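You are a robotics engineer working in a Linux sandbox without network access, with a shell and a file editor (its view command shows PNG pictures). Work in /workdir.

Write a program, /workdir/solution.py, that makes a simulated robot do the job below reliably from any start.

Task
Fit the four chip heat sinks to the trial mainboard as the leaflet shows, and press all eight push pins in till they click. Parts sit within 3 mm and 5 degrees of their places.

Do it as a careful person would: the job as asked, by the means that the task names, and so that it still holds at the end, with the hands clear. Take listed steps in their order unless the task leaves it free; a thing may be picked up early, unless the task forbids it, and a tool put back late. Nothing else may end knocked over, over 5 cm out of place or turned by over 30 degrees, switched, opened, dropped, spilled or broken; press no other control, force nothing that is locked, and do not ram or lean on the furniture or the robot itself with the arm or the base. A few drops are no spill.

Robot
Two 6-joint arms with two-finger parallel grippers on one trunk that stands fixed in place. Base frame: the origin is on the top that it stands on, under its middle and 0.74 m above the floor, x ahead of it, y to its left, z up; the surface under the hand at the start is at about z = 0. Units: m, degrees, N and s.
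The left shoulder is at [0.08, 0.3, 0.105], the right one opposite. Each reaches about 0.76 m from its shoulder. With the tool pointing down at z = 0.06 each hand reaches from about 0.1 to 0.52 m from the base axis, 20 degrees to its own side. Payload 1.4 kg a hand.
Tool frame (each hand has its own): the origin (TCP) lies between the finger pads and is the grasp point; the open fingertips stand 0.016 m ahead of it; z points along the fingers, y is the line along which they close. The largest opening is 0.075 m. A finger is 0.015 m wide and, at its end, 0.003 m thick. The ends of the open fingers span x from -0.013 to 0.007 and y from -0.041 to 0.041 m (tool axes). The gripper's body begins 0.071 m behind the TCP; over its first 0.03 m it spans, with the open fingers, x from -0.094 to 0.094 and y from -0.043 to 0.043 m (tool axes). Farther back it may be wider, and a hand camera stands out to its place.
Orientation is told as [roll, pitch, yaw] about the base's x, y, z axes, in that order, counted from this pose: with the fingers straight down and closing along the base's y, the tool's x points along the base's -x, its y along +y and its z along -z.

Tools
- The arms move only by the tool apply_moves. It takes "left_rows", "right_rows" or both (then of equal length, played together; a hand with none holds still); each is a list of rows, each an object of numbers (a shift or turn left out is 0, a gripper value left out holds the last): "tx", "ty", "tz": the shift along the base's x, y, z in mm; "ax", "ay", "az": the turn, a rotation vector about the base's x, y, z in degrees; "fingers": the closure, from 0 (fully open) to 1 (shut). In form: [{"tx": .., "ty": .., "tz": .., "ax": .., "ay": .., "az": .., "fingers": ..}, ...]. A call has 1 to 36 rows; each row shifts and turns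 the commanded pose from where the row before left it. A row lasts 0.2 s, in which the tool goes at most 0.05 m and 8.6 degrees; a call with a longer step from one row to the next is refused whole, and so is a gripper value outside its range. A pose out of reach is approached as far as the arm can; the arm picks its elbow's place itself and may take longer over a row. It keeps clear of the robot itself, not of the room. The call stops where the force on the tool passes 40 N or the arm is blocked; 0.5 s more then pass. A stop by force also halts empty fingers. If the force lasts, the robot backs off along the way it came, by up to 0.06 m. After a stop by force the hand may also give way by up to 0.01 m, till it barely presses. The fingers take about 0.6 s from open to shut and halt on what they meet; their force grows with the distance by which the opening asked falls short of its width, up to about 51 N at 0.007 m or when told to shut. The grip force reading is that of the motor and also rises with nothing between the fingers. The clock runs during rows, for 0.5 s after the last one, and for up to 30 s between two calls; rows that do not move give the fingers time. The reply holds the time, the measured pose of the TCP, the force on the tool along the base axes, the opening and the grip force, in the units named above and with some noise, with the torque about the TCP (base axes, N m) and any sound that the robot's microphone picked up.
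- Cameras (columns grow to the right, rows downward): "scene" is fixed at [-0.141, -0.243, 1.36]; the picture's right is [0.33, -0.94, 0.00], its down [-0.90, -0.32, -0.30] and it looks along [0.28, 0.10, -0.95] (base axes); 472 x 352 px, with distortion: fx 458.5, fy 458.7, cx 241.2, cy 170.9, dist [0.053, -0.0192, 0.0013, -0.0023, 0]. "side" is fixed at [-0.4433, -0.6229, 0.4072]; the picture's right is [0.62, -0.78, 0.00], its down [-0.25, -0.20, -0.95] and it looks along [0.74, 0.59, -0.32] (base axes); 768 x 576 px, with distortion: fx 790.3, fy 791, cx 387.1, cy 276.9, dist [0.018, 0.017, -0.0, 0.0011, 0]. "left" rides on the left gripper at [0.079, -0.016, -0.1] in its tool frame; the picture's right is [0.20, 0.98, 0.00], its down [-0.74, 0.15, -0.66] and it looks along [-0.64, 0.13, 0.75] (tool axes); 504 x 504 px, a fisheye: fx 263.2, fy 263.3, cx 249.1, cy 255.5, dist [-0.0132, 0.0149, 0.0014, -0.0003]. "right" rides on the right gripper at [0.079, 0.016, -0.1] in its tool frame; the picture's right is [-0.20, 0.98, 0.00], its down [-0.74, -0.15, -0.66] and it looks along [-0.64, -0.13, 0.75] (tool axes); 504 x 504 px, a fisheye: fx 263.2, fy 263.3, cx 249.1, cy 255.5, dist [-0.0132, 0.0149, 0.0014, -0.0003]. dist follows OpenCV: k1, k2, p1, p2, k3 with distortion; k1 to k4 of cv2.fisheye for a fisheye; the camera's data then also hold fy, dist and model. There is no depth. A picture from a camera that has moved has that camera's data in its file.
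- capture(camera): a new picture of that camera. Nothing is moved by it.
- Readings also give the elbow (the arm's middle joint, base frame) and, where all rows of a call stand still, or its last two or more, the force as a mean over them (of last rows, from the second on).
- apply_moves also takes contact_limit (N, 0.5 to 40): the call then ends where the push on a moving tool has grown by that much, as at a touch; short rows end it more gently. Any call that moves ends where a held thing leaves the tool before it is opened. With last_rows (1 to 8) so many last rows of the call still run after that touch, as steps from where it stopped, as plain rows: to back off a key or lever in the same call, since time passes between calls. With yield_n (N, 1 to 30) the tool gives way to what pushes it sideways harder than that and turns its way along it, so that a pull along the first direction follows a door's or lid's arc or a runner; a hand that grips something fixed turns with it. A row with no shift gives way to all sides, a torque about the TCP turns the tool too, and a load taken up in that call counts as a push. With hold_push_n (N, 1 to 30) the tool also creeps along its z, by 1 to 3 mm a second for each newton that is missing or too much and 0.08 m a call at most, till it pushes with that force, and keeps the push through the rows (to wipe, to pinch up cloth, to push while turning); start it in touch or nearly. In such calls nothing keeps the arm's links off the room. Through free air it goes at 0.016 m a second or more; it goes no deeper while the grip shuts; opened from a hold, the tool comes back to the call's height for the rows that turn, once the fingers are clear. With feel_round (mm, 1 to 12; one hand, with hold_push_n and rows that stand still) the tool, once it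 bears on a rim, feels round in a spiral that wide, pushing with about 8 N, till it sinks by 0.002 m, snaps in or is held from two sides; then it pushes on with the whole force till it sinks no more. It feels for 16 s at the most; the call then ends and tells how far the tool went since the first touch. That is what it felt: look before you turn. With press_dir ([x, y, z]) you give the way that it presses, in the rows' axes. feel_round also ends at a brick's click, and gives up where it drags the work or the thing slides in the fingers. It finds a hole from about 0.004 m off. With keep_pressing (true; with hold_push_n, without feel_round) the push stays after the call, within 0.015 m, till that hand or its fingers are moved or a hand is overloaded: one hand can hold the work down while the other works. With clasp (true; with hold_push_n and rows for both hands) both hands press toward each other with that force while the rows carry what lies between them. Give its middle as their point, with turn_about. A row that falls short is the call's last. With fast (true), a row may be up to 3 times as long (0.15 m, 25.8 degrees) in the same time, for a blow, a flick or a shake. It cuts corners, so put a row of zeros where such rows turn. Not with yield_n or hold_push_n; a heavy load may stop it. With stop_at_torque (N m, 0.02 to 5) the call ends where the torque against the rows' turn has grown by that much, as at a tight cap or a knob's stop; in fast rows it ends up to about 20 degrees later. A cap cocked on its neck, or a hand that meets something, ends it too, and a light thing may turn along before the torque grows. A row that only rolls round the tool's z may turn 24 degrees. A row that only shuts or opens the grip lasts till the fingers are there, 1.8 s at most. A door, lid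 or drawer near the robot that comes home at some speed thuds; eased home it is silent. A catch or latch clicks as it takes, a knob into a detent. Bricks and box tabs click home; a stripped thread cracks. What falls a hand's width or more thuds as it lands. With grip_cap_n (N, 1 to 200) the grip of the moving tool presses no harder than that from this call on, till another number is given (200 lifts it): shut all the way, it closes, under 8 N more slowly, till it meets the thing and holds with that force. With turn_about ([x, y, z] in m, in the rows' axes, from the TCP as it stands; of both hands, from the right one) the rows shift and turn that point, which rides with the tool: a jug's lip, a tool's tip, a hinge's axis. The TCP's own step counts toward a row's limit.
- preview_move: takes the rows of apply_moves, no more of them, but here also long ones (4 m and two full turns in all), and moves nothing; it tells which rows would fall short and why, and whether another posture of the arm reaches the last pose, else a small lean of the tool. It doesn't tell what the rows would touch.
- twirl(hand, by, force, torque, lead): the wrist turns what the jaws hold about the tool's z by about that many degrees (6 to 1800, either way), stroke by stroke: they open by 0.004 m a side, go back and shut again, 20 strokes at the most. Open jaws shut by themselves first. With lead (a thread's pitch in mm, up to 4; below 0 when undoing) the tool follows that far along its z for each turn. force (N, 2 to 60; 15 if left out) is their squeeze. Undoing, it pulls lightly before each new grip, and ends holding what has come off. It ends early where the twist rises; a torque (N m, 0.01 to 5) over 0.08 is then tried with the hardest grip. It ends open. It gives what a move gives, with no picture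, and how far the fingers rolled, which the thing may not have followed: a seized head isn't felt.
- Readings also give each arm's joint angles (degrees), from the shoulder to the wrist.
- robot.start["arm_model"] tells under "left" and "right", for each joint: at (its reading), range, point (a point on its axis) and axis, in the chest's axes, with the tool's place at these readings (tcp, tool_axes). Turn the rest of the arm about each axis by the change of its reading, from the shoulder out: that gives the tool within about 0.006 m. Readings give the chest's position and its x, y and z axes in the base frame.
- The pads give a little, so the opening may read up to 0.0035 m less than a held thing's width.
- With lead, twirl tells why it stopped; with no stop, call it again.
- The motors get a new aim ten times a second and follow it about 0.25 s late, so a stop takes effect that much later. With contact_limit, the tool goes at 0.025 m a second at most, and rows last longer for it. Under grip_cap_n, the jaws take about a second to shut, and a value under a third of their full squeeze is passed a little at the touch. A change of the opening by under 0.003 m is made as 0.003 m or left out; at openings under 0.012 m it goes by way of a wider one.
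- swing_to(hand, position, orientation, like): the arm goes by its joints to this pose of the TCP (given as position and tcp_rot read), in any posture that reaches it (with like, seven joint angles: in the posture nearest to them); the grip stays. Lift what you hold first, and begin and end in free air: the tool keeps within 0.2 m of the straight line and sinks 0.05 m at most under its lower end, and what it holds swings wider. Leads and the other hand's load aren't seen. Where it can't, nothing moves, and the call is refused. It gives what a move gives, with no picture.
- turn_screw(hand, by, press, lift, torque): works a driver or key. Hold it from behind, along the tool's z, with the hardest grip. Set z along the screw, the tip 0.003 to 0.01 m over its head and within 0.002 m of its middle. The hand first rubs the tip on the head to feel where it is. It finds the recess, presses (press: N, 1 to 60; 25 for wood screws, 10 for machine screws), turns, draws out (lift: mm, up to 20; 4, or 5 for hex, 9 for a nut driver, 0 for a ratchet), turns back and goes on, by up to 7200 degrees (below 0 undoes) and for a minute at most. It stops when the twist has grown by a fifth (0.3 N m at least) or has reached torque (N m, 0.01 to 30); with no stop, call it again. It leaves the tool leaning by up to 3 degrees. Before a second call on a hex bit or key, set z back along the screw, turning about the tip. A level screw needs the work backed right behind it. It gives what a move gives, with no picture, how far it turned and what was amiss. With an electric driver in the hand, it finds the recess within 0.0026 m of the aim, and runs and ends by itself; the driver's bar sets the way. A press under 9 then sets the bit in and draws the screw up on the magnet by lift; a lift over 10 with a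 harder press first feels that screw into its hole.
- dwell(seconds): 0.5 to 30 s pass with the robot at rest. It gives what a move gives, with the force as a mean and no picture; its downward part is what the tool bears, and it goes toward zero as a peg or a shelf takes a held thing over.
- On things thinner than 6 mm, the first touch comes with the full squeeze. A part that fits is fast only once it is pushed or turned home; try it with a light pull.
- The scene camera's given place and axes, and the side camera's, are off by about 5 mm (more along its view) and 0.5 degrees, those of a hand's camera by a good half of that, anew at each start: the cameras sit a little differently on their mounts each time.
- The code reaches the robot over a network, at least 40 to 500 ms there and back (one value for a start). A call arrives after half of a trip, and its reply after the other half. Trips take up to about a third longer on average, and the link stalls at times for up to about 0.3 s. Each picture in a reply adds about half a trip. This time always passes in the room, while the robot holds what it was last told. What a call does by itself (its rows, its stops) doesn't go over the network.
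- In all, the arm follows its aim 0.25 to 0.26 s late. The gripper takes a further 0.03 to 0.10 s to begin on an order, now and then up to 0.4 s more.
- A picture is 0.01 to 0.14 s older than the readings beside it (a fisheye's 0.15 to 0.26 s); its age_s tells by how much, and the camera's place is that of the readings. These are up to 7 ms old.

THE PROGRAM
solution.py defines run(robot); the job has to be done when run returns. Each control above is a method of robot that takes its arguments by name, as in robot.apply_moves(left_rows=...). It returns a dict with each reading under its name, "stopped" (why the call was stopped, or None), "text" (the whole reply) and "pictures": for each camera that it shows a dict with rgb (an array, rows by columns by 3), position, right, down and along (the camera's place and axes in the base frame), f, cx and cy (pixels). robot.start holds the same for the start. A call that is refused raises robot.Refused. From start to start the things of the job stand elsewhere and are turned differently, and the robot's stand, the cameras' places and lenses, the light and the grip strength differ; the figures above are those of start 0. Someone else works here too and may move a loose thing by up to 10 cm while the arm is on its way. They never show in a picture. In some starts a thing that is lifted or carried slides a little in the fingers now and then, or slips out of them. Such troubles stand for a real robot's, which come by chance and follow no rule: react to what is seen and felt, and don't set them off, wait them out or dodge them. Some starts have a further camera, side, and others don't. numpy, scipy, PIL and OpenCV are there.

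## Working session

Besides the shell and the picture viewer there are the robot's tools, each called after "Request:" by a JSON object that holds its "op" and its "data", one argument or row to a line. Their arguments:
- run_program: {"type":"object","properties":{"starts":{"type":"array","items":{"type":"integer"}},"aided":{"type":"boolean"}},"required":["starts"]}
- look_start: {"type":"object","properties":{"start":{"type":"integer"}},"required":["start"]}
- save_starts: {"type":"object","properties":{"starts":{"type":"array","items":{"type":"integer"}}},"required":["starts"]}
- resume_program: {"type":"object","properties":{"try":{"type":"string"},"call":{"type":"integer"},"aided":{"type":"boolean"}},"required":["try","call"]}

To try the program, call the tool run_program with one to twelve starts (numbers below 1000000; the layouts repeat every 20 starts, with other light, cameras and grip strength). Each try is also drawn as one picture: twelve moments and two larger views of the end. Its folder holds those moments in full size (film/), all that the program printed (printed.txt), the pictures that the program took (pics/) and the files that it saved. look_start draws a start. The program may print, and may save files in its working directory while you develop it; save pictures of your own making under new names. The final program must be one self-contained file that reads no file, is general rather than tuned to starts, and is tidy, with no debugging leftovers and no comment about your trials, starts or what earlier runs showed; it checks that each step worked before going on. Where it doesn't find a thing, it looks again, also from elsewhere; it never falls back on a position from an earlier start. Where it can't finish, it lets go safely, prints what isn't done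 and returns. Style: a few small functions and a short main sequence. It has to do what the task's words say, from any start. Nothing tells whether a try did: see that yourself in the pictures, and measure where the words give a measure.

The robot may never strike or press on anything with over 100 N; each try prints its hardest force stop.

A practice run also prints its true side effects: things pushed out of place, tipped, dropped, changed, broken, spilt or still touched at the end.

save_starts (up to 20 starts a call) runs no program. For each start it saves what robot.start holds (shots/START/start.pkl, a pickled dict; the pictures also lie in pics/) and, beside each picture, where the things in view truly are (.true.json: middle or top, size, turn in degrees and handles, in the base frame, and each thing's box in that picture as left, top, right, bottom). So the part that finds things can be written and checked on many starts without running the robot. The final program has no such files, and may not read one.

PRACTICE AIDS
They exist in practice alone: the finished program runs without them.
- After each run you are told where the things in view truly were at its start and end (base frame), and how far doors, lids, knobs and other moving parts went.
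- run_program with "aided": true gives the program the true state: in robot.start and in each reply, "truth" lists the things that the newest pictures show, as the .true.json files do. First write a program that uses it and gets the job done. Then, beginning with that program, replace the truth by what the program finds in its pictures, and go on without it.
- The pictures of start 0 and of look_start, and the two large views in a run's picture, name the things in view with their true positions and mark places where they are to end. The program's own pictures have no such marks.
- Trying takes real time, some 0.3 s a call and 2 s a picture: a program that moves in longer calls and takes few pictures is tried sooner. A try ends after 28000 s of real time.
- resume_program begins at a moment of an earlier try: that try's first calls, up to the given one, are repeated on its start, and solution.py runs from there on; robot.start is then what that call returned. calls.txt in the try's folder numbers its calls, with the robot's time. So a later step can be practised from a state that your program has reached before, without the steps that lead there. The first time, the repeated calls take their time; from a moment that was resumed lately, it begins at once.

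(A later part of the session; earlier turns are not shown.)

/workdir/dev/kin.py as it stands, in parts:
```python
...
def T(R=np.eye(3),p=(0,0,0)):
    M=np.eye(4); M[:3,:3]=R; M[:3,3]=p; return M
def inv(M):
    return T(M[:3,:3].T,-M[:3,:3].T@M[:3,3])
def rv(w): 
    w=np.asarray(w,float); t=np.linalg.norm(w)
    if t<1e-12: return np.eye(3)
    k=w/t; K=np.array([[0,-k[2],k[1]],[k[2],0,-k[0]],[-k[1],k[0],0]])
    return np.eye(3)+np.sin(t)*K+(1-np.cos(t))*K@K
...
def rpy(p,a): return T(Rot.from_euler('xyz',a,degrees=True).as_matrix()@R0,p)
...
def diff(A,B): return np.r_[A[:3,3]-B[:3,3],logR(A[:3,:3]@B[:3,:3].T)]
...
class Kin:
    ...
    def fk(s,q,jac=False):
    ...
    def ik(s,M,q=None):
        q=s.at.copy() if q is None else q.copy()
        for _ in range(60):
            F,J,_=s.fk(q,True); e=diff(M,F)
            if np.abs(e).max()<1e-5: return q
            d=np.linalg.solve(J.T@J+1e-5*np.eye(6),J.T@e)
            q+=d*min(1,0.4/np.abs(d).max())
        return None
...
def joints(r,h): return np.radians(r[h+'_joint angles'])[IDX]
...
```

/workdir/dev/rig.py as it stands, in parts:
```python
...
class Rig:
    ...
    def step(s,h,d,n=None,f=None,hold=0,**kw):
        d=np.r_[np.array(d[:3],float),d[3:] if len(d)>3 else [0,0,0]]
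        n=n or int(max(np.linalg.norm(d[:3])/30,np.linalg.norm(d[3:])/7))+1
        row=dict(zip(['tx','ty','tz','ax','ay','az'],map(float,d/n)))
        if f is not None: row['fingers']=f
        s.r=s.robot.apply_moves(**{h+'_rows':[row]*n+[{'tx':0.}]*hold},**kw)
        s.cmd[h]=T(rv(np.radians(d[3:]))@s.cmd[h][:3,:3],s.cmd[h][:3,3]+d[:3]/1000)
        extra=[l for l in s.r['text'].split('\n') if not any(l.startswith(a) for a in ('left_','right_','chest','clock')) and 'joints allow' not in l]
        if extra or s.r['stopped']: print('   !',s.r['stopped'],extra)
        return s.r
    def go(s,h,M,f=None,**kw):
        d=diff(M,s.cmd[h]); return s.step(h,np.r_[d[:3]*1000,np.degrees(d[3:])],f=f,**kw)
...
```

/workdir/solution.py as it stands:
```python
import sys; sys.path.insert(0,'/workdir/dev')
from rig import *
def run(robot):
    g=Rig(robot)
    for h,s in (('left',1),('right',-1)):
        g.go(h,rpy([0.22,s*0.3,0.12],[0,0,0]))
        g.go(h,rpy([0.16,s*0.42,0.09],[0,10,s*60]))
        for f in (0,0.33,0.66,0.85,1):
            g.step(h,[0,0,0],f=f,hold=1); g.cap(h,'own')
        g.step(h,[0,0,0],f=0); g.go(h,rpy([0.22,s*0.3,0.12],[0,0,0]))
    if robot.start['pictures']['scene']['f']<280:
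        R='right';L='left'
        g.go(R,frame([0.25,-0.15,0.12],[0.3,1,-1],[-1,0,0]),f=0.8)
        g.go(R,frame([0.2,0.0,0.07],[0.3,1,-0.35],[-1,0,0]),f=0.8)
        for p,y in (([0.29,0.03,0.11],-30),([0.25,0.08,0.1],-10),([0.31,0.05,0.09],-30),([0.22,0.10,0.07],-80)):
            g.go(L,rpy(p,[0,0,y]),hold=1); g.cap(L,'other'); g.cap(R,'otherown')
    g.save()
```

View /workdir/tmp/m1.png

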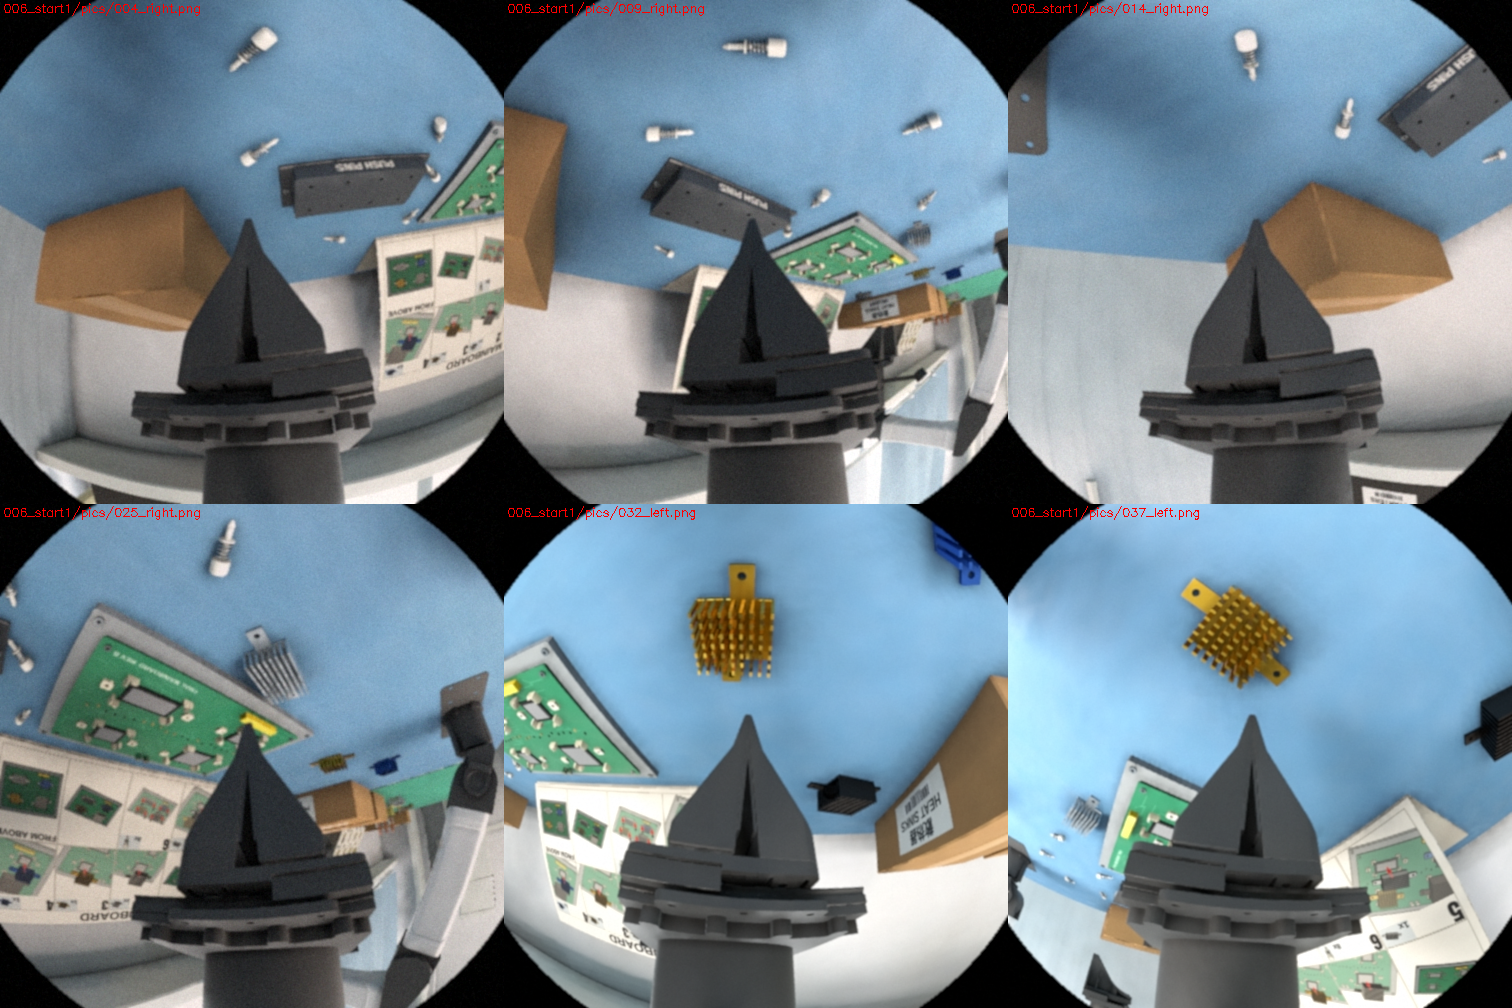

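View /workdir/tmp/m2.png

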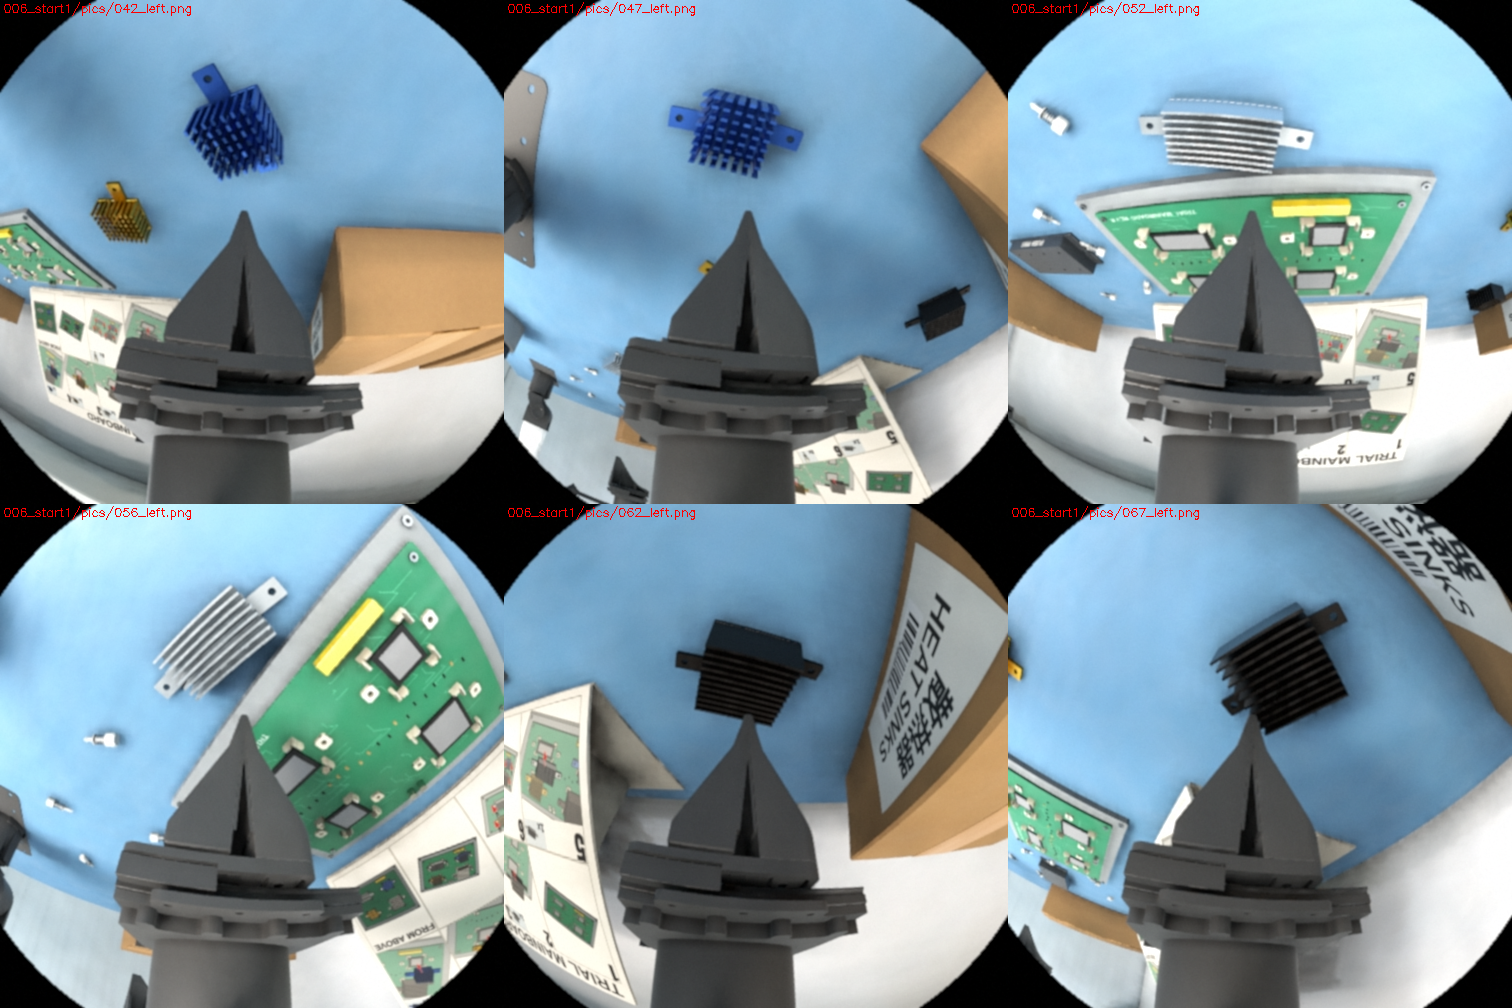

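```bash
cd /workdir && cat dev/ba3.py; python3 -c "
import pickle
o=pickle.load(open('tmp/obs4.pkl','rb')); print(len(o)); print({k:(type(v), getattr(v,'shape',None)) for k,v in o[0].items()})
import numpy as np
st=pickle.load(open('shots/0/start.pkl','rb')); print(st['arm_model']['left'])
"; cat runs/005_start2/solution.py
```

```text
import sys; sys.path.insert(0,'/workdir/dev'); sys.path.insert(0,'/workdir')
from rig import *; from vis import *; from ba1 import delta
from scipy.optimize import least_squares
obs,P=pickle.load(open('tmp/obs2.pkl','rb'))
cen=np.array([[40,56],[42,-62],[-42,62],[-40,-56]]); ho=np.array([[-9,38],[4,33],[-2,31],[0,42]])
P=np.c_[np.stack([cen+ho,cen-ho],1).reshape(8,2)/1000,np.full(8,0.012)]
for o in obs:
    f=least_squares(lambda x:(project(o['p'],P[o['idx']],o['C']@delta(x))-o['uv']).ravel(),np.zeros(6),method='lm'); o['C']=o['C']@delta(f.x); o['rms']=np.sqrt(np.mean(f.fun**2))
print(np.percentile([o['rms'] for o in obs],[10,50,90,100]))
pickle.dump((obs,P),open('tmp/obs3.pkl','wb'))
def grav(K,q):
    M,J,Pj=K.fk(q,True); A=J[3:].T
    ms=[(1,(Pj[1]+Pj[2])/2,1.0),(2,(Pj[2]+Pj[3])/2,1.0),(3,Pj[4],0.45),(5,(M@[-0.044,0,-0.09,1])[:3],0.9)]
    return np.array([sum(A[i]@np.cross(c-Pj[i],[0,0,-9.81*m]) for j,c,m in ms if j>=i) for i in range(6)])
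for s in (2,11,18,13):
    st=pickle.load(open(f'shots/{s}/start.pkl','rb'))
    for h in ('left','right'):
        K=Kin(st,h); oo=[o for o in obs if o['s']==s and o['h']==h and len(o['idx'])>=6]
        if len(oo)<6: continue
        q=[joints(o['read'],h) for o in oo]; Tc=[inv(K.fk(qq))@campose(o['p']) for o,qq in zip(oo,q)]
        G=[grav(K,qq) for qq in q]
        B0=campose(oo[0]['p'])@inv(oo[0]['C'])
        def res(x,mode):
            B=T(rv([0,0,x[2]]),[x[0],x[1],x[3]]); out=[]
            for o,qq,tc,g in zip(oo,q,Tc,G):
                C=K.fk(qq+x[4:10]+(x[16:22]*g if mode else 0))@tc@delta(x[10:16]); tip=T(p=[0,0,0.14])
                d=diff(C@tip,B@o['C']@tip); out.append(np.r_[d[:3]/0.0005,d[3:]/0.003])
            return np.r_[np.ravel(out),x[3]/0.003,x[4:10]/0.05,x[10:13]/0.003,x[13:16]/0.006,x[16:22]/0.02]
        for mode in (0,1):
            f=least_squares(res,np.r_[B0[:2,3],np.zeros(20)],args=(mode,),method='lm'); x=f.x
            r=f.fun[:len(oo)*6].reshape(-1,6)
            print(s,h,len(oo),'rms mm',(r[:,:3].std(0)*0.5).round(2),'deg',np.degrees(r[:,3:].std(0)*0.003).round(2),'B',(x[:4]*[1000,1000,57.3,1000]).round(1),'dq',np.degrees(x[4:10]).round(1),'cam',(x[10:13]*1000).round(1),np.degrees(x[13:16]).round(1),'k',np.degrees(x[17:22]).round(2))
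192
{'s': (<class 'int'>, None), 'h': (<class 'str'>, None), 'k': (<class 'int'>, None), 'C': (<class 'numpy.ndarray'>, (4, 4)), 'q': (<class 'numpy.float64'>, ()), 'read': (<class 'dict'>, None), 'cmd': (<class 'numpy.ndarray'>, (4, 4)), 'cp': (<class 'numpy.ndarray'>, (4, 4)), 'sd': (<class 'numpy.ndarray'>, (6,))}
{'at': [0.43, 24.81, 0.0, 75.84, 79.92, 89.66, 0.63], 'range': [[-148.0, 173.0], [-88.0, 118.0], [0.0, 0.0], [2.0, 175.0], [-88.0, 88.0], [2.0, 178.0], [-118.0, 118.0]], 'point': [[0.06, 0.3, -0.0409], [0.08, 0.2998, 0.0], [0.08, 0.2998, 0.0], [0.1908, 0.299, 0.2397], [0.4426, 0.2971, 0.2534], [0.4814, 0.2968, 0.179], [0.4416, 0.2969, 0.1441]], 'axis': [[0.0, 0.0, -1.0], [0.0075, 1.0, 0.0], [0.0, 0.0, 0.0], [0.0075, 1.0, 0.0], [0.0075, 1.0, 0.0], [0.9999, -0.0075, -0.0099], [0.01, 0.0059, 0.9999]], 'slides': [False, False, False, False, False, False, False], 'tcp': [0.3963, 0.296, 0.0135], 'tool_axes': [[-0.9999, -0.0035, 0.01], [-0.0035, 1.0, -0.0059], [-0.01, -0.0059, -0.9999]]}
import sys; sys.path.insert(0,'/workdir/dev')
from rig import *
from vis import *
def run(robot):
    g=Rig(robot); rng=np.random.default_rng(0)
    p=robot.start['pictures']['scene']
    o=ortho(p,0.2,0.5,-0.4,0.45,0.008,0.002).astype(float)
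    m=(o[...,1]>1.25*o[...,0])&(o[...,1]>1.15*o[...,2])
    i,j=np.nonzero(m); c=np.array([0.5-np.median(i)*0.002,0.45-np.median(j)*0.002]); print(c)
    for h,sy in (('left',0.3),('right',-0.3)):
        home=g.cmd[h].copy(); K=g.K[h]; n=0; qprev=joints(g.r,h)
        poses=[]
        while len(poses)<24:
            pos=np.r_[c+rng.uniform([-0.02,-0.08],[0.1,0.08]),rng.uniform(0.065,0.13)]
            az=np.arctan2(pos[1]-sy,pos[0]-0.06)
            R=rv([0,0,az])@rv(np.radians([rng.uniform(-15,15),rng.uniform(-25,15),0]))@rv([0,0,np.radians(rng.uniform(-80,80))])@R0
            M=T(R,pos); q=K.ik(M)
            cam=M@[0.079,0,-0.1,1]; look=cam[:3]+R@[-0.2,0,1]*cam[2]
            if K.margin(q)>5 and np.linalg.norm(look[:2]-c)<0.06 and (M@[-0.094,0,-0.07,1])[0]<0.53: poses.append((q[5],M))
        poses.sort(key=lambda a:a[0]); poses=poses[::2]+poses[1::2][::-1]
        for _,M in poses:
            g.go(h,M,hold=1); g.show(h); g.cap(h)
        g.go(h,home)
    g.log.append(robot.start)
    g.save()
```

```bash
cd /workdir && cat > dev/ba4.py <<'E'
import sys; sys.path.insert(0,'/workdir/dev'); sys.path.insert(0,'/workdir')
from rig import *
from scipy.optimize import least_squares
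obs=pickle.load(open('tmp/obs4.pkl','rb'))
def delta(x): return T(rv(x[3:6]),x[:3])
def grav(K,q):
    M,J,Pj=K.fk(q,True); A=J[3:].T
    ms=[(1,(Pj[1]+Pj[2])/2,1.0),(2,(Pj[2]+Pj[3])/2,1.0),(3,Pj[4],0.45),(5,(M@[-0.044,0,-0.09,1])[:3],0.9)]
    return np.array([sum(A[i]@np.cross(c-Pj[i],[0,0,-9.81*m]) for j,c,m in ms if j>=i) for i in range(6)])
for s in (2,11,18,13):
    st=pickle.load(open(f'shots/{s}/start.pkl','rb'))
    for h in ('left','right'):
        K=Kin(st,h); al=[o for o in obs if o['s']==s and o['h']==h]
        qs=[joints(o['read'],h) for o in al]; prev=[joints(st,h)]+qs[:-1]
        keep=[i for i,o in enumerate(al) if o['q']>0.45]
        oo=[al[i] for i in keep]; q=[qs[i] for i in keep]
        S=[np.sign(qs[i]-prev[i]) for i in keep]
        Tc=[inv(K.fk(qq))@o['cp'] for o,qq in zip(oo,q)]
        G=[grav(K,qq) for qq in q]
        B0=oo[0]['cp']@inv(oo[0]['C'])
        for mode in ('given','const','back','backg','harm'):
          def res(x):
            B=T(rv([0,0,x[2]]),[x[0],x[1],x[3]]); out=[]
            for o,qq,tc,g,sg in zip(oo,q,Tc,G,S):
                e={'back':sg,'backg':np.tanh(g/0.1),'harm':np.sin(2*qq)}.get(mode,0)
                C=K.fk(qq+x[4:10]+x[16:22]*g+x[22:28]*e)@(tc if mode=='given' else Tc[0])@delta(x[10:16]); tip=T(p=[0,0,0.14])
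                d=diff(C@tip,B@o['C']@tip); out.append(np.r_[d[:3]/0.0005,d[3:]/0.003])
            return np.r_[np.ravel(out),x[3]/0.003,x[4:10]/0.05,x[10:13]/0.003,x[13:16]/0.006,x[16:22]/0.01,x[22:28]/0.01]
          f=least_squares(res,np.r_[B0[:2,3],np.zeros(26)],method='lm'); x=f.x
          r=f.fun[:len(oo)*6].reshape(-1,6)
          print(s,h[0],mode[:5].ljust(5),len(oo),'mm',(r[:,:3].std(0)*0.5).round(2),'deg',np.degrees(r[:,3:].std(0)*0.003).round(2),'B',(x[:4]*[1000,1000,57.3,1000]).round(1),'k',np.degrees(x[17:22]).round(2),'b',np.degrees(x[22:]).round(2))
E
python3 dev/ba4.py
```

```text
2 l given 24 mm [0.85 1.13 1.19] deg [0.18 0.15 0.21] B [351.9 -41.5   0.7  11.8] k [ 0.19 -0.18  0.56  0.56 -0.  ] b [0. 0. 0. 0. 0. 0.]
2 l const 24 mm [0.81 1.01 1.  ] deg [0.15 0.13 0.18] B [351.4 -41.1   0.8  10.7] k [ 0.17 -0.11  0.41  0.54 -0.  ] b [0. 0. 0. 0. 0. 0.]
2 l back  24 mm [0.55 0.45 0.92] deg [0.12 0.12 0.09] B [355.6 -44.5   0.8   3.6] k [ 0.19  0.21  0.45 -0.06 -0.  ] b [-0.18 -0.08  0.    0.01 -0.06 -0.04]
2 l backg 24 mm [0.81 1.01 1.  ] deg [0.15 0.13 0.18] B [351.4 -41.    0.8  10.6] k [ 0.17 -0.11  0.4   0.17 -0.  ] b [ 0.   -0.09  0.03  0.26  0.07 -0.01]
2 l harm  24 mm [0.8  1.   0.86] deg [0.15 0.12 0.16] B [349.3 -43.5   0.4   9.6] k [ 0.33 -0.27  0.62  0.01 -0.  ] b [ 0.41 -1.33 -0.33 -0.3   0.22 -0.08]
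2 r given 24 mm [0.57 0.73 0.69] deg [0.15 0.14 0.16] B [365.3 -55.5  -0.1  -0.4] k [ 0.07  0.36 -0.06  0.31 -0.  ] b [0. 0. 0. 0. 0. 0.]
2 r const 24 mm [0.53 0.65 0.67] deg [0.14 0.14 0.15] B [365.6 -55.7  -0.    0.4] k [ 0.07  0.47 -0.12  0.18 -0.  ] b [0. 0. 0. 0. 0. 0.]
2 r back  24 mm [0.46 0.4  0.63] deg [0.13 0.12 0.1 ] B [367.3 -54.9  -0.1  -0.4] k [ 0.08  0.51 -0.16 -0.18 -0.  ] b [-0.11 -0.06 -0.02 -0.03 -0.08 -0.05]
2 r backg 24 mm [0.51 0.64 0.66] deg [0.13 0.14 0.15] B [365.6 -55.7  -0.   -0. ] k [ 0.07  0.48 -0.09 -0.74 -0.  ] b [ 0.   -0.05 -0.05  0.1   0.19 -0.  ]
2 r harm  24 mm [0.49 0.62 0.65] deg [0.13 0.14 0.15] B [367.7 -57.   -0.3   0.5] k [ 0.02  0.55 -0.39  0.01 -0.  ] b [-0.38  0.07  0.1   0.35  0.13  0.06]
11 l given 24 mm [0.59 0.86 0.58] deg [0.1  0.08 0.17] B [375.4  56.6   0.6   0.5] k [ 0.09  0.43  0.08  0.5  -0.  ] b [0. 0. 0. 0. 0. 0.]
11 l const 24 mm [0.62 0.86 0.45] deg [0.09 0.09 0.17] B [374.6  55.9   0.5  -0.6] k [ 0.08  0.35  0.21  0.42 -0.  ] b [0. 0. 0. 0. 0. 0.]
11 l back  24 mm [0.28 0.34 0.42] deg [0.08 0.07 0.07] B [375.9  55.    0.4  -0.5] k [ 0.05  0.3   0.09  0.05 -0.  ] b [-0.16 -0.02  0.02  0.01 -0.1  -0.04]
11 l backg 24 mm [0.62 0.86 0.44] deg [0.09 0.09 0.17] B [374.6  55.9   0.5  -0.9] k [ 0.08  0.37  0.15 -0.02 -0.  ] b [ 0.   -0.03 -0.07  0.28  0.09 -0.  ]
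11 l harm  24 mm [0.61 0.84 0.44] deg [0.08 0.08 0.16] B [377.3  58.    1.   -0.4] k [ 0.09  0.38 -0.06  0.09 -0.  ] b [-0.51 -0.19  0.04  0.26  0.18  0.  ]
11 r given 24 mm [0.73 0.74 0.3 ] deg [0.07 0.07 0.16] B [366.6  46.8  -0.1  -3.3] k [ 0.05  0.27  0.2   0.64 -0.  ] b [0. 0. 0. 0. 0. 0.]
11 r const 24 mm [0.73 0.71 0.46] deg [0.07 0.09 0.16] B [366.5  47.3  -0.1  -3. ] k [ 0.04  0.37  0.18  0.59 -0.  ] b [0. 0. 0. 0. 0. 0.]
11 r back  24 mm [0.3  0.25 0.4 ] deg [0.06 0.06 0.07] B [366.5  47.1  -0.   -0.3] k [0.05 0.19 0.03 0.37 0.  ] b [-0.15 -0.03  0.01 -0.01 -0.1  -0.05]
11 r backg 24 mm [0.73 0.71 0.46] deg [0.07 0.09 0.16] B [366.4  47.3  -0.1  -3.1] k [ 0.05  0.37  0.2  -0.07 -0.  ] b [ 0.   -0.03 -0.06 -0.05  0.13 -0.  ]
11 r harm  24 mm [0.69 0.66 0.44] deg [0.08 0.07 0.15] B [371.7  42.6  -1.   -2.4] k [ 0.07  0.32  0.03  0.06 -0.  ] b [-0.92  0.06 -0.11  0.18  0.22 -0.06]
18 l given 24 mm [0.54 0.8  0.5 ] deg [0.09 0.08 0.14] B [353.7  48.7  -0.3   2.9] k [ 0.07  0.22  0.15  0.54 -0.  ] b [0. 0. 0. 0. 0. 0.]
18 l const 24 mm [0.5  0.83 0.48] deg [0.09 0.09 0.13] B [353.3  49.5  -0.2   2.9] k [ 0.08  0.22  0.06  0.6  -0.  ] b [0. 0. 0. 0. 0. 0.]
18 l back  24 mm [0.28 0.3  0.34] deg [0.07 0.06 0.08] B [355.2  48.3  -0.1   1.4] k [ 0.06  0.2  -0.    0.36 -0.  ] b [-0.14 -0.06 -0.02 -0.02 -0.06 -0.05]
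18 l backg 24 mm [0.49 0.83 0.48] deg [0.09 0.09 0.13] B [353.2  49.5  -0.2   2.7] k [ 0.08  0.22  0.04  0.17 -0.  ] b [ 0.   -0.04 -0.04  0.15  0.09 -0.  ]
18 l harm  24 mm [0.48 0.78 0.47] deg [0.09 0.09 0.11] B [356.7  51.6   0.3   1.9] k [ 0.05  0.27 -0.03  0.07 -0.  ] b [-0.6  -0.12  0.07  0.07  0.28 -0.02]
18 r given 20 mm [1.48 1.39 1.7 ] deg [0.25 0.27 0.17] B [339.7  52.7  -0.2   7.1] k [ 0.2  -0.27  0.68  0.19  0.  ] b [0. 0. 0. 0. 0. 0.]
18 r const 20 mm [1.14 1.13 1.29] deg [0.21 0.18 0.17] B [339.6  52.5  -0.    4.9] k [0.17 0.03 0.53 0.3  0.  ] b [0. 0. 0. 0. 0. 0.]
18 r back  20 mm [0.68 0.74 1.24] deg [0.17 0.19 0.12] B [341.4  53.5  -0.2   5. ] k [ 0.15 -0.01  0.44  0.33  0.  ] b [-0.19 -0.13 -0.18 -0.14 -0.06 -0.07]
18 r backg 20 mm [1.14 1.1  1.28] deg [0.2  0.19 0.17] B [339.6  52.5  -0.    4.5] k [ 0.17  0.03  0.57 -0.7   0.  ] b [ 0.   -0.09 -0.02  0.23  0.21  0.  ]
18 r harm  20 mm [1.13 1.13 1.28] deg [0.2  0.18 0.17] B [338.7  53.3   0.1   4.3] k [ 0.2   0.04  0.69 -0.06  0.  ] b [ 0.16 -0.23 -0.07 -0.21  0.15  0.06]
13 l given 24 mm [0.93 0.82 0.69] deg [0.11 0.12 0.18] B [344.9 -53.5  -0.2   8. ] k [ 0.14 -0.1   0.71  0.57  0.  ] b [0. 0. 0. 0. 0. 0.]
13 l const 24 mm [0.89 0.84 0.62] deg [0.09 0.12 0.2 ] B [344.9 -54.2  -0.1   7.3] k [ 0.11 -0.06  0.45  0.64  0.  ] b [0. 0. 0. 0. 0. 0.]
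13 l back  24 mm [0.48 0.43 0.58] deg [0.1  0.09 0.08] B [347.8 -56.9  -0.2   3.8] k [ 0.05 -0.04  0.31  0.43 -0.  ] b [-0.17 -0.04 -0.03 -0.04 -0.07 -0.08]
13 l backg 24 mm [0.89 0.85 0.62] deg [0.09 0.12 0.2 ] B [344.8 -54.1  -0.1   7.1] k [ 0.12 -0.06  0.47  0.19  0.  ] b [ 0.   -0.09  0.05  0.12  0.09  0.01]
13 l harm  24 mm [0.89 0.83 0.6 ] deg [0.09 0.12 0.19] B [342.7 -55.8  -0.4   7.2] k [ 0.14 -0.08  0.45  0.12  0.  ] b [ 0.35 -0.26 -0.03  0.02  0.24 -0.1 ]
13 r given 23 mm [0.62 0.77 0.35] deg [0.1  0.08 0.16] B [361.1 -59.1  -0.7   1.3] k [0.08 0.08 0.31 0.29 0.  ] b [0. 0. 0. 0. 0. 0.]
13 r const 23 mm [0.59 0.66 0.44] deg [0.11 0.08 0.15] B [360.9 -58.4  -0.6   0.8] k [ 0.05 -0.    0.36  0.19  0.  ] b [0. 0. 0. 0. 0. 0.]
13 r back  23 mm [0.31 0.24 0.39] deg [0.09 0.07 0.07] B [362.7 -57.   -0.5   0.2] k [ 0.02  0.05  0.17  0.1  -0.  ] b [-0.14 -0.03 -0.02 -0.02 -0.06 -0.  ]
13 r backg 23 mm [0.59 0.66 0.44] deg [0.1  0.08 0.15] B [360.9 -58.4  -0.6   0.5] k [ 0.05  0.    0.38 -0.39  0.  ] b [ 0.   -0.05  0.02  0.1   0.12  0.01]
13 r harm  23 mm [0.58 0.66 0.43] deg [0.1  0.08 0.14] B [364.  -59.8  -1.1   0.7] k [ 0.02  0.06  0.27  0.06 -0.  ] b [-0.48  0.13 -0.08 -0.01  0.09 -0.01]
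```

```bash
cd /workdir && cat dev/fing.py; ls tmp | head -100; python3 - <<'E'
import json,numpy as np
for s in range(20):
    th={}
    for c in ('scene',):
        t=json.load(open(f'/workdir/shots/{s}/pics/000_{c}.true.json'))['things']
    print(s,' | '.join(f"{x['name'].split()[-1][:4]} {x['centre'][0]:.2f},{x['centre'][1]:.2f},{x['yaw']:.0f}" for x in t if x['name'] not in('push pin','chip heat sink')), ' pins up:',[(x['centre']) for x in t if x['name']=='push pin' and x['centre'][2]>0.006])
E
```

```text
import sys; sys.path.insert(0,'/workdir/dev'); sys.path.insert(0,'/workdir')
from rig import *; from vis import *; from ba1 import delta
from scipy.optimize import least_squares
S=[];TC={'left':[],'right':[]}
for s in (2,11,18,13):
    for e in pickle.load(open(f'runs/005_start{s}/log.pkl','rb'))[:-1]: TC[e['cam']].append(inv(pose(e['read'],e['cam']))@campose(e['pic']))
for h in TC:
    a=np.array(TC[h]); TC[h]=T(Rot.from_matrix(a[:,:3,:3]).mean().as_matrix(),a[:,:3,3].mean(0)); print(h,TC[h][:3,3],TC[h][:3,:3].T)
for s in (2,8,13,14):
    L=pickle.load(open(f'runs/008_start{s}/log.pkl','rb'))
    for h in TC: S.append((s,h,[(e['pic'],e['read'][h+'_finger_gap']) for e in L if e['cam']==h and e['tag']=='own']))
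for s in range(20):
    if s in (2,8,13,14): continue
    st=pickle.load(open(f'shots/{s}/start.pkl','rb'))
    for h in TC: S.append((s,h,[(st['pictures'][h],0.075)]))
def model(g,gap):
    # g: x_tip,z_tip,t_tip, x_k,z_k,t_k, x_b,t_b
    V=np.array([[g[0],0,g[1]],[g[0],g[2],g[1]],[g[3],g[5],g[4]],[g[6],g[7],-50]])/1000
    P=[];D=[];N=[]
    for sg in (-1,1):
        W=(V+[0,gap/2,0])*[1,sg,1]
        for i,(t,o) in enumerate((([0.4,0.5,0.6],[0,0,1]),(np.linspace(0.1,0.9,12),[0,sg,0]),(np.linspace(0.1,0.9,12),[0,sg,0]))):
            for u in t: P.append(W[i]+u*(W[i+1]-W[i])); D.append(W[i+1]-W[i]); N.append(o)
    return np.array(P),np.array(D),np.array(N,float)
def nrm(p,P,D,N,C):
    uv=project(p,P,C); t=project(p,P+D*1e-3,C)-uv; o=project(p,P+N*1e-4,C)-uv
    n=np.stack([t[:,1],-t[:,0]],1); n/=np.linalg.norm(n,axis=1)[:,None]; return uv,n*np.sign((n*o).sum(1))[:,None]
g=np.array([6,16,1.8,6,-10,6.5,6,24.]); X=np.zeros((len(S),6))
def cam(h,x): return T(p=x[:3]/1000)@TC[h]@T(rv(np.radians(x[3:])))
for reach in (14,10,6,4,2,2):
    O=[]
    for i,(s,h,pics) in enumerate(S):
        o=[]
        for p,gap in pics:
            img=-cv2.GaussianBlur(p['rgb'].astype(np.float32).mean(2),(0,0),0.6)
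            uv,n=nrm(p,*model(g,gap),cam(h,X[i])); d,w=edge_find(img,uv,n,reach)
            o.append((p,gap,uv+d[:,None]*n,n,w>5))
        O.append(o)
    def res(i,g,x):
        r=np.concatenate([((project(p,model(g,gap)[0],cam(S[i][1],x))-u)*n).sum(1)[ok] for p,gap,u,n,ok in O[i]])
        return np.r_[r/0.3,x[:3]/3,x[3:]/0.3]
    for it in range(3):
        H=np.diag([1e-2]*8);b=np.zeros(8);keep=[]
        for i in range(len(S)):
            r=res(i,g,X[i]); w=1/np.sqrt(1+(r/(reach/1.5))**2); w[-6:]=1
            Jx=np.array([(res(i,g,X[i]+e*1e-3)-r)/1e-3 for e in np.eye(6)]).T*w[:,None]; Jg=np.array([(res(i,g+e*1e-3,X[i])-r)/1e-3 for e in np.eye(8)]).T*w[:,None]; r=r*w
            Pi=np.linalg.pinv(Jx); N=np.eye(len(r))-Jx@Pi; H+=Jg.T@N@Jg; b+=Jg.T@N@r; keep.append((Pi,r,Jg))
        d=-np.linalg.solve(H,b)*(reach<12); g=g+d
        for i,(Pi,r,Jg) in enumerate(keep): X[i]-=Pi@(r+Jg@d)
    print(reach,g.round(2),np.median(np.abs(np.concatenate([k[1] for k in keep])))*0.3)
print(X.std(0),X[::2].mean(0),X[1::2].mean(0))
for i,(s,h,_) in enumerate(S):
    if s in (2,11,13,18): print(s,h,X[i].round(2),'in cam',(TC[h][:3,:3].T@X[i,:3]).round(1))
V.pkl
a.png
b.png
c.png
m1.png
m2.png
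obs.pkl
obs2.pkl
obs3.pkl
obs4.pkl
t.py
0 cart 0.48,0.47,0 | cart 0.48,-0.56,0 | leaf 0.61,0.07,-95 | cart 0.48,0.70,0  pins up: [[0.268, -0.121, 0.011], [0.452, -0.029, 0.011]]
1 cart 0.48,-0.46,0 | leaf 0.60,0.08,-87 | cart 0.48,0.57,0  pins up: []
2 cart 0.48,0.47,0 | cart 0.48,-0.56,0 | leaf 0.63,-0.05,-88 | cart 0.48,0.70,0  pins up: []
3 cart 0.43,0.42,0 | leaf 0.58,-0.07,-92 | cart 0.43,-0.60,0 | cart 0.43,0.66,0  pins up: [[0.343, -0.11, 0.015]]
4 cart 0.43,-0.35,0 | leaf 0.56,0.06,-91 | cart 0.43,0.68,0 | cart 0.56,-0.45,-90  pins up: [[0.292, 0.012, 0.01]]
5 cart 0.48,-0.41,0 | leaf 0.62,0.19,-91 | cart 0.48,0.62,0  pins up: [[0.46, 0.185, 0.011]]
6 cart 0.48,-0.26,0 | leaf 0.59,0.36,-80 | cart 0.61,-0.35,-90  pins up: []
7 cart 0.43,-0.41,0 | leaf 0.55,0.06,-87 | cart 0.43,0.62,0  pins up: [[0.403, 0.094, 0.011], [0.324, -0.044, 0.007]]
8 cart 0.48,0.47,0 | cart 0.48,-0.56,0 | leaf 0.63,-0.04,-89 | cart 0.48,0.70,0  pins up: [[0.372, 0.044, 0.015]]
9 cart 0.48,-0.51,0 | cart 0.48,0.53,0 | leaf 0.62,-0.06,-93  pins up: [[0.436, -0.142, 0.007]]
10 cart 0.48,-0.51,0 | cart 0.48,0.53,0 | leaf 0.61,0.00,-93  pins up: [[0.467, 0.011, 0.008], [0.283, -0.023, 0.015]]
11 cart 0.48,-0.46,0 | cart 0.48,0.57,0 | leaf 0.63,0.06,-89  pins up: []
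12 cart 0.48,0.28,0 | leaf 0.62,-0.24,-90 | cart 0.48,0.51,0 | fan 0.47,0.72,-90  pins up: [[0.419, -0.392, 0.007]]
13 cart 0.48,0.47,0 | cart 0.48,-0.56,0 | leaf 0.61,-0.04,-90 | cart 0.48,0.70,0  pins up: [[0.257, -0.122, 0.01], [0.39, -0.182, 0.011]]
14 cart 0.48,0.47,0 | cart 0.48,-0.56,0 | leaf 0.60,-0.04,-94 | cart 0.48,0.70,0  pins up: [[0.388, -0.192, 0.008], [0.257, -0.087, 0.01]]
15 cart 0.48,0.47,0 | cart 0.48,-0.56,0 | leaf 0.62,-0.04,-90 | cart 0.48,0.70,0  pins up: [[0.27, 0.041, 0.012]]
16 cart 0.48,-0.35,0 | leaf 0.62,0.18,-91 | cart 0.48,0.68,0  pins up: []
17 cart 0.43,-0.51,0 | cart 0.43,0.53,0 | leaf 0.58,0.00,-90  pins up: [[0.313, -0.03, 0.015], [0.356, -0.027, 0.018]]
18 cart 0.48,-0.46,0 | cart 0.48,0.57,0 | leaf 0.62,0.06,-90  pins up: [[0.268, 0.09, 0.011]]
19 cart 0.48,0.47,0 | cart 0.48,-0.56,0 | leaf 0.62,-0.04,-90 | cart 0.48,0.70,0  pins up: [[0.306, -0.175, 0.011]]
```

```bash
cd /workdir && cat > solution.py <<'E'
import sys; sys.path.insert(0,'/workdir/dev')
from rig import *
W=np.radians([0.2,0.85,0.65,0.45,0.42,0.4])
def run(robot):
    g=Rig(robot); rng=np.random.default_rng(1); h='right'; K=g.K[h]; L=[]
    M0=rpy([0.33,-0.25,0.09],[0,-15,0]); g.go(h,M0); q0=K.ik(M0)
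    for k in range(150):
        q=joints(g.r,h)
        sg=np.where(rng.random(6)<0.5+np.clip((q0-q)/W/8,-.45,.45),1,-1)
        mag=rng.uniform(0.5,2.2,6) if k<90 else rng.uniform(1,7,6)
        qc=q+sg*mag*W; n=[1,3,6][k%3]; hold=(k//3)%2*2
        g.go(h,K.fk(qc),n=n,hold=hold); L.append((q,qc,joints(g.r,h),n,hold))
    pickle.dump(L,open('fr.pkl','wb'))
    # swing_to
    M=rpy([0.25,-0.35,0.15],[0,-10,20])
    r=robot.swing_to(hand=h,position=[0.25,-0.35,0.15],orientation=[0,-10,20]); print(r['text'])
    print(np.degrees(joints(r,h)-K.ik(M)))
E
```

```text
(no output)
```

Request:
{"op": "run_program", "data": {
  "starts": [2,11],
  "aided": true
}}

```text
start 2: the program crashed; ended at 133 s after 92 calls; force stops 0; side effects: none; picture: runs/009_start2/film.png
truly, at the start (base frame, m): chip heat sink middle [0.389, 0.137, 0.013], turned 66.0 degrees; chip heat sink middle [0.271, 0.219, 0.009], turned 3.0 degrees; chip heat sink middle [0.422, 0.31, 0.012], turned 154.0 degrees; chip heat sink middle [0.206, 0.365, 0.008], turned -26.0 degrees; push pin middle [0.491, -0.116, 0.004], turned -42.0 degrees; push pin middle [0.243, -0.311, 0.004], turned 78.0 degrees; push pin middle [0.174, -0.078, 0.004], turned -120.0 degrees; push pin middle [0.497, -0.222, 0.004], turned -24.0 degrees; push pin middle [0.473, -0.308, 0.004], turned -35.0 degrees; push pin middle [0.425, -0.235, 0.004], turned 14.0 degrees; push pin middle [0.296, -0.337, 0.004], turned 58.0 degrees; carton middle [0.48, 0.475, 0.045], turned 0.0 degrees; carton middle [0.48, -0.555, 0.045], turned 0.0 degrees; trial mainboard leaflet middle [0.627, -0.054, 0.133], turned -88.0 degrees; carton middle [0.48, 0.705, 0.045], turned 0.0 degrees
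truly, at the end (base frame, m): chip heat sink middle [0.389, 0.137, 0.013], turned 66.0 degrees; chip heat sink middle [0.271, 0.219, 0.009], turned 3.0 degrees; chip heat sink middle [0.422, 0.31, 0.012], turned 154.0 degrees; chip heat sink middle [0.206, 0.365, 0.008], turned -26.0 degrees; push pin middle [0.491, -0.116, 0.004], turned -42.0 degrees; push pin middle [0.243, -0.311, 0.004], turned 78.0 degrees; push pin middle [0.174, -0.078, 0.004], turned -120.0 degrees; push pin middle [0.497, -0.222, 0.004], turned -24.0 degrees; push pin middle [0.473, -0.308, 0.004], turned -35.0 degrees; push pin middle [0.425, -0.235, 0.004], turned 14.0 degrees; push pin middle [0.296, -0.337, 0.004], turned 58.0 degrees; carton middle [0.48, 0.475, 0.045], turned 0.0 degrees; carton middle [0.48, -0.555, 0.045], turned 0.0 degrees; trial mainboard leaflet middle [0.627, -0.054, 0.133], turned -88.0 degrees; carton middle [0.48, 0.705, 0.045], turned 0.0 degrees
Traceback (most recent call last):
  File "solution.py", line 12, in run
    g.go(h,K.fk(qc),n=n,hold=hold); L.append((q,qc,joints(g.r,h),n,hold))
    ~~~~^^^^^^^^^^^^^^^^^^^^^^^^^^
  File "/workdir/dev/rig.py", line 20, in go
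    d=diff(M,s.cmd[h]); return s.step(h,np.r_[d[:3]*1000,np.degrees(d[3:])],f=f,**kw)
                               ~~~~~~^^^^^^^^^^^^^^^^^^^^^^^^^^^^^^^^^^^^^^^^^^^^^^^^
  File "/workdir/dev/rig.py", line 14, in step
    s.r=s.robot.apply_moves(**{h+'_rows':[row]*n+[{'tx':0.}]*hold},**kw)
        ~~~~~~~~~~~~~~~~~~~^^^^^^^^^^^^^^^^^^^^^^^^^^^^^^^^^^^^^^^^^^^^^
Refused: row 1 steps farther than a row can; nothing moved

start 11: the program crashed; ended at 139 s after 92 calls; force stops 0; side effects: none; picture: runs/009_start11/film.png
truly, at the start (base frame, m): chip heat sink middle [0.439, 0.273, 0.013], turned 158.0 degrees; chip heat sink middle [0.101, 0.129, 0.009], turned -74.0 degrees; chip heat sink middle [0.396, 0.391, 0.012], turned 131.0 degrees; chip heat sink middle [0.336, 0.256, 0.008], turned -86.0 degrees; push pin middle [0.175, -0.207, 0.004], turned -10.0 degrees; push pin middle [0.261, -0.275, 0.004], turned 80.0 degrees; push pin middle [0.269, -0.143, 0.004], turned -122.0 degrees; push pin middle [0.432, -0.327, 0.004], turned -126.0 degrees; push pin middle [0.172, -0.148, 0.004], turned 125.0 degrees; push pin middle [0.172, -0.071, 0.004], turned -63.0 degrees; push pin middle [0.482, -0.034, 0.004], turned -153.0 degrees; push pin middle [0.216, -0.308, 0.004], turned -102.0 degrees; carton middle [0.48, -0.455, 0.045], turned 0.0 degrees; carton middle [0.48, 0.575, 0.045], turned 0.0 degrees; trial mainboard leaflet middle [0.628, 0.06, 0.133], turned -89.0 degrees
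truly, at the end (base frame, m): chip heat sink middle [0.439, 0.273, 0.013], turned 158.0 degrees; chip heat sink middle [0.101, 0.129, 0.009], turned -74.0 degrees; chip heat sink middle [0.396, 0.391, 0.012], turned 131.0 degrees; chip heat sink middle [0.336, 0.256, 0.008], turned -86.0 degrees; push pin middle [0.175, -0.207, 0.004], turned -10.0 degrees; push pin middle [0.261, -0.275, 0.004], turned 80.0 degrees; push pin middle [0.269, -0.143, 0.004], turned -122.0 degrees; push pin middle [0.432, -0.327, 0.004], turned -126.0 degrees; push pin middle [0.172, -0.148, 0.004], turned 125.0 degrees; push pin middle [0.172, -0.071, 0.004], turned -63.0 degrees; push pin middle [0.482, -0.034, 0.004], turned -153.0 degrees; push pin middle [0.216, -0.308, 0.004], turned -102.0 degrees; carton middle [0.48, -0.455, 0.045], turned 0.0 degrees; carton middle [0.48, 0.575, 0.045], turned 0.0 degrees; trial mainboard leaflet middle [0.628, 0.06, 0.133], turned -89.0 degrees
Traceback (most recent call last):
  File "solution.py", line 12, in run
    g.go(h,K.fk(qc),n=n,hold=hold); L.append((q,qc,joints(g.r,h),n,hold))
    ~~~~^^^^^^^^^^^^^^^^^^^^^^^^^^
  File "/workdir/dev/rig.py", line 20, in go
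    d=diff(M,s.cmd[h]); return s.step(h,np.r_[d[:3]*1000,np.degrees(d[3:])],f=f,**kw)
                               ~~~~~~^^^^^^^^^^^^^^^^^^^^^^^^^^^^^^^^^^^^^^^^^^^^^^^^
  File "/workdir/dev/rig.py", line 14, in step
    s.r=s.robot.apply_moves(**{h+'_rows':[row]*n+[{'tx':0.}]*hold},**kw)
        ~~~~~~~~~~~~~~~~~~~^^^^^^^^^^^^^^^^^^^^^^^^^^^^^^^^^^^^^^^^^^^^^
Refused: row 1 steps farther than a row can; nothing moved
```

```bash
cd /workdir && sed -i 's/n=n or int(max(np.linalg.norm(d\[:3\])\/30,np.linalg.norm(d\[3:\])\/7))+1/n=max(n or 0,int(max(np.linalg.norm(d[:3])\/30,np.linalg.norm(d[3:])\/7))+1)/' dev/rig.py && grep -n "n=max" dev/rig.py; sed -i 's/range(150)/range(240)/; s/k<90/k<150/' solution.py
```

```text
11:        n=max(n or 0,int(max(np.linalg.norm(d[:3])/30,np.linalg.norm(d[3:])/7))+1)
```

Request:
{"op": "run_program", "data": {
  "starts": [2],
  "aided": true
}}

```text
start 2: the program ran to its end; ended at 356 s after 242 calls; force stops 0; side effects: none; picture: runs/010_start2/film.png
truly, at the start (base frame, m): chip heat sink middle [0.389, 0.137, 0.013], turned 66.0 degrees; chip heat sink middle [0.271, 0.219, 0.009], turned 3.0 degrees; chip heat sink middle [0.422, 0.31, 0.012], turned 154.0 degrees; chip heat sink middle [0.206, 0.365, 0.008], turned -26.0 degrees; push pin middle [0.491, -0.116, 0.004], turned -42.0 degrees; push pin middle [0.243, -0.311, 0.004], turned 78.0 degrees; push pin middle [0.174, -0.078, 0.004], turned -120.0 degrees; push pin middle [0.497, -0.222, 0.004], turned -24.0 degrees; push pin middle [0.473, -0.308, 0.004], turned -35.0 degrees; push pin middle [0.425, -0.235, 0.004], turned 14.0 degrees; push pin middle [0.296, -0.337, 0.004], turned 58.0 degrees; carton middle [0.48, 0.475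, 0.045], turned 0.0 degrees; carton middle [0.48, -0.555, 0.045], turned 0.0 degrees; trial mainboard leaflet middle [0.627, -0.054, 0.133], turned -88.0 degrees; carton middle [0.48, 0.705, 0.045], turned 0.0 degrees
truly, at the end (base frame, m): chip heat sink middle [0.389, 0.137, 0.013], turned 66.0 degrees; chip heat sink middle [0.271, 0.219, 0.009], turned 3.0 degrees; chip heat sink middle [0.422, 0.31, 0.012], turned 154.0 degrees; chip heat sink middle [0.206, 0.365, 0.008], turned -26.0 degrees; push pin middle [0.221, -0.058, 0.004], turned -165.0 degrees; push pin middle [0.491, -0.116, 0.004], turned -42.0 degrees; push pin middle [0.243, -0.311, 0.004], turned 78.0 degrees; push pin middle [0.174, -0.078, 0.004], turned -120.0 degrees; push pin middle [0.497, -0.222, 0.004], turned -24.0 degrees; push pin middle [0.473, -0.308, 0.004], turned -35.0 degrees; push pin middle [0.425, -0.235, 0.004], turned 14.0 degrees; push pin middle [0.296, -0.337, 0.004], turned 58.0 degrees; carton middle [0.48, 0.475, 0.045], turned 0.0 degrees; carton middle [0.48, -0.555, 0.045], turned 0.0 degrees; trial mainboard leaflet middle [0.627, -0.054, 0.133], turned -88.0 degrees; carton middle [0.48, 0.705, 0.045], turned 0.0 degrees
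clock: 356.0
left_position: [0.398, 0.2953, 0.1207]
left_tcp_rot: [-0.5, 0.2, 0.1]
left_force: [-0.3, -0.9, -0.5]
left_ft_torque: [-0.01, 0.0, 0.01]
left_finger_gap: 0.075
left_grasp_force: 0.1
left_joint angles: [0.5, 24.9, 0.0, 75.1, 80.2, 89.5, 0.6]
left_elbow: [0.1909, 0.299, 0.3439]
right_position: [0.2496, -0.3499, 0.1462]
right_tcp_rot: [0.1, -9.0, 19.7]
right_force: [0.7, 1.5, -2.0]
right_ft_torque: [0.0, -0.01, -0.06]
right_finger_gap: 0.075
right_grasp_force: 0.1
right_joint angles: [-12.2, -15.2, 0.0, 112.0, 75.6, 85.1, -31.5]
right_elbow: [0.0121, -0.2898, 0.36]
chest position: [-0.0001, -0.0001, 0.1049]
chest axes: [[1.0, 0.0, 0.0], [0.0, 1.0, 0.0], [0.0, 0.0, 1.0]]
[ 0.261   0.6301  0.5446 -0.314   0.4521  0.559 ]
```

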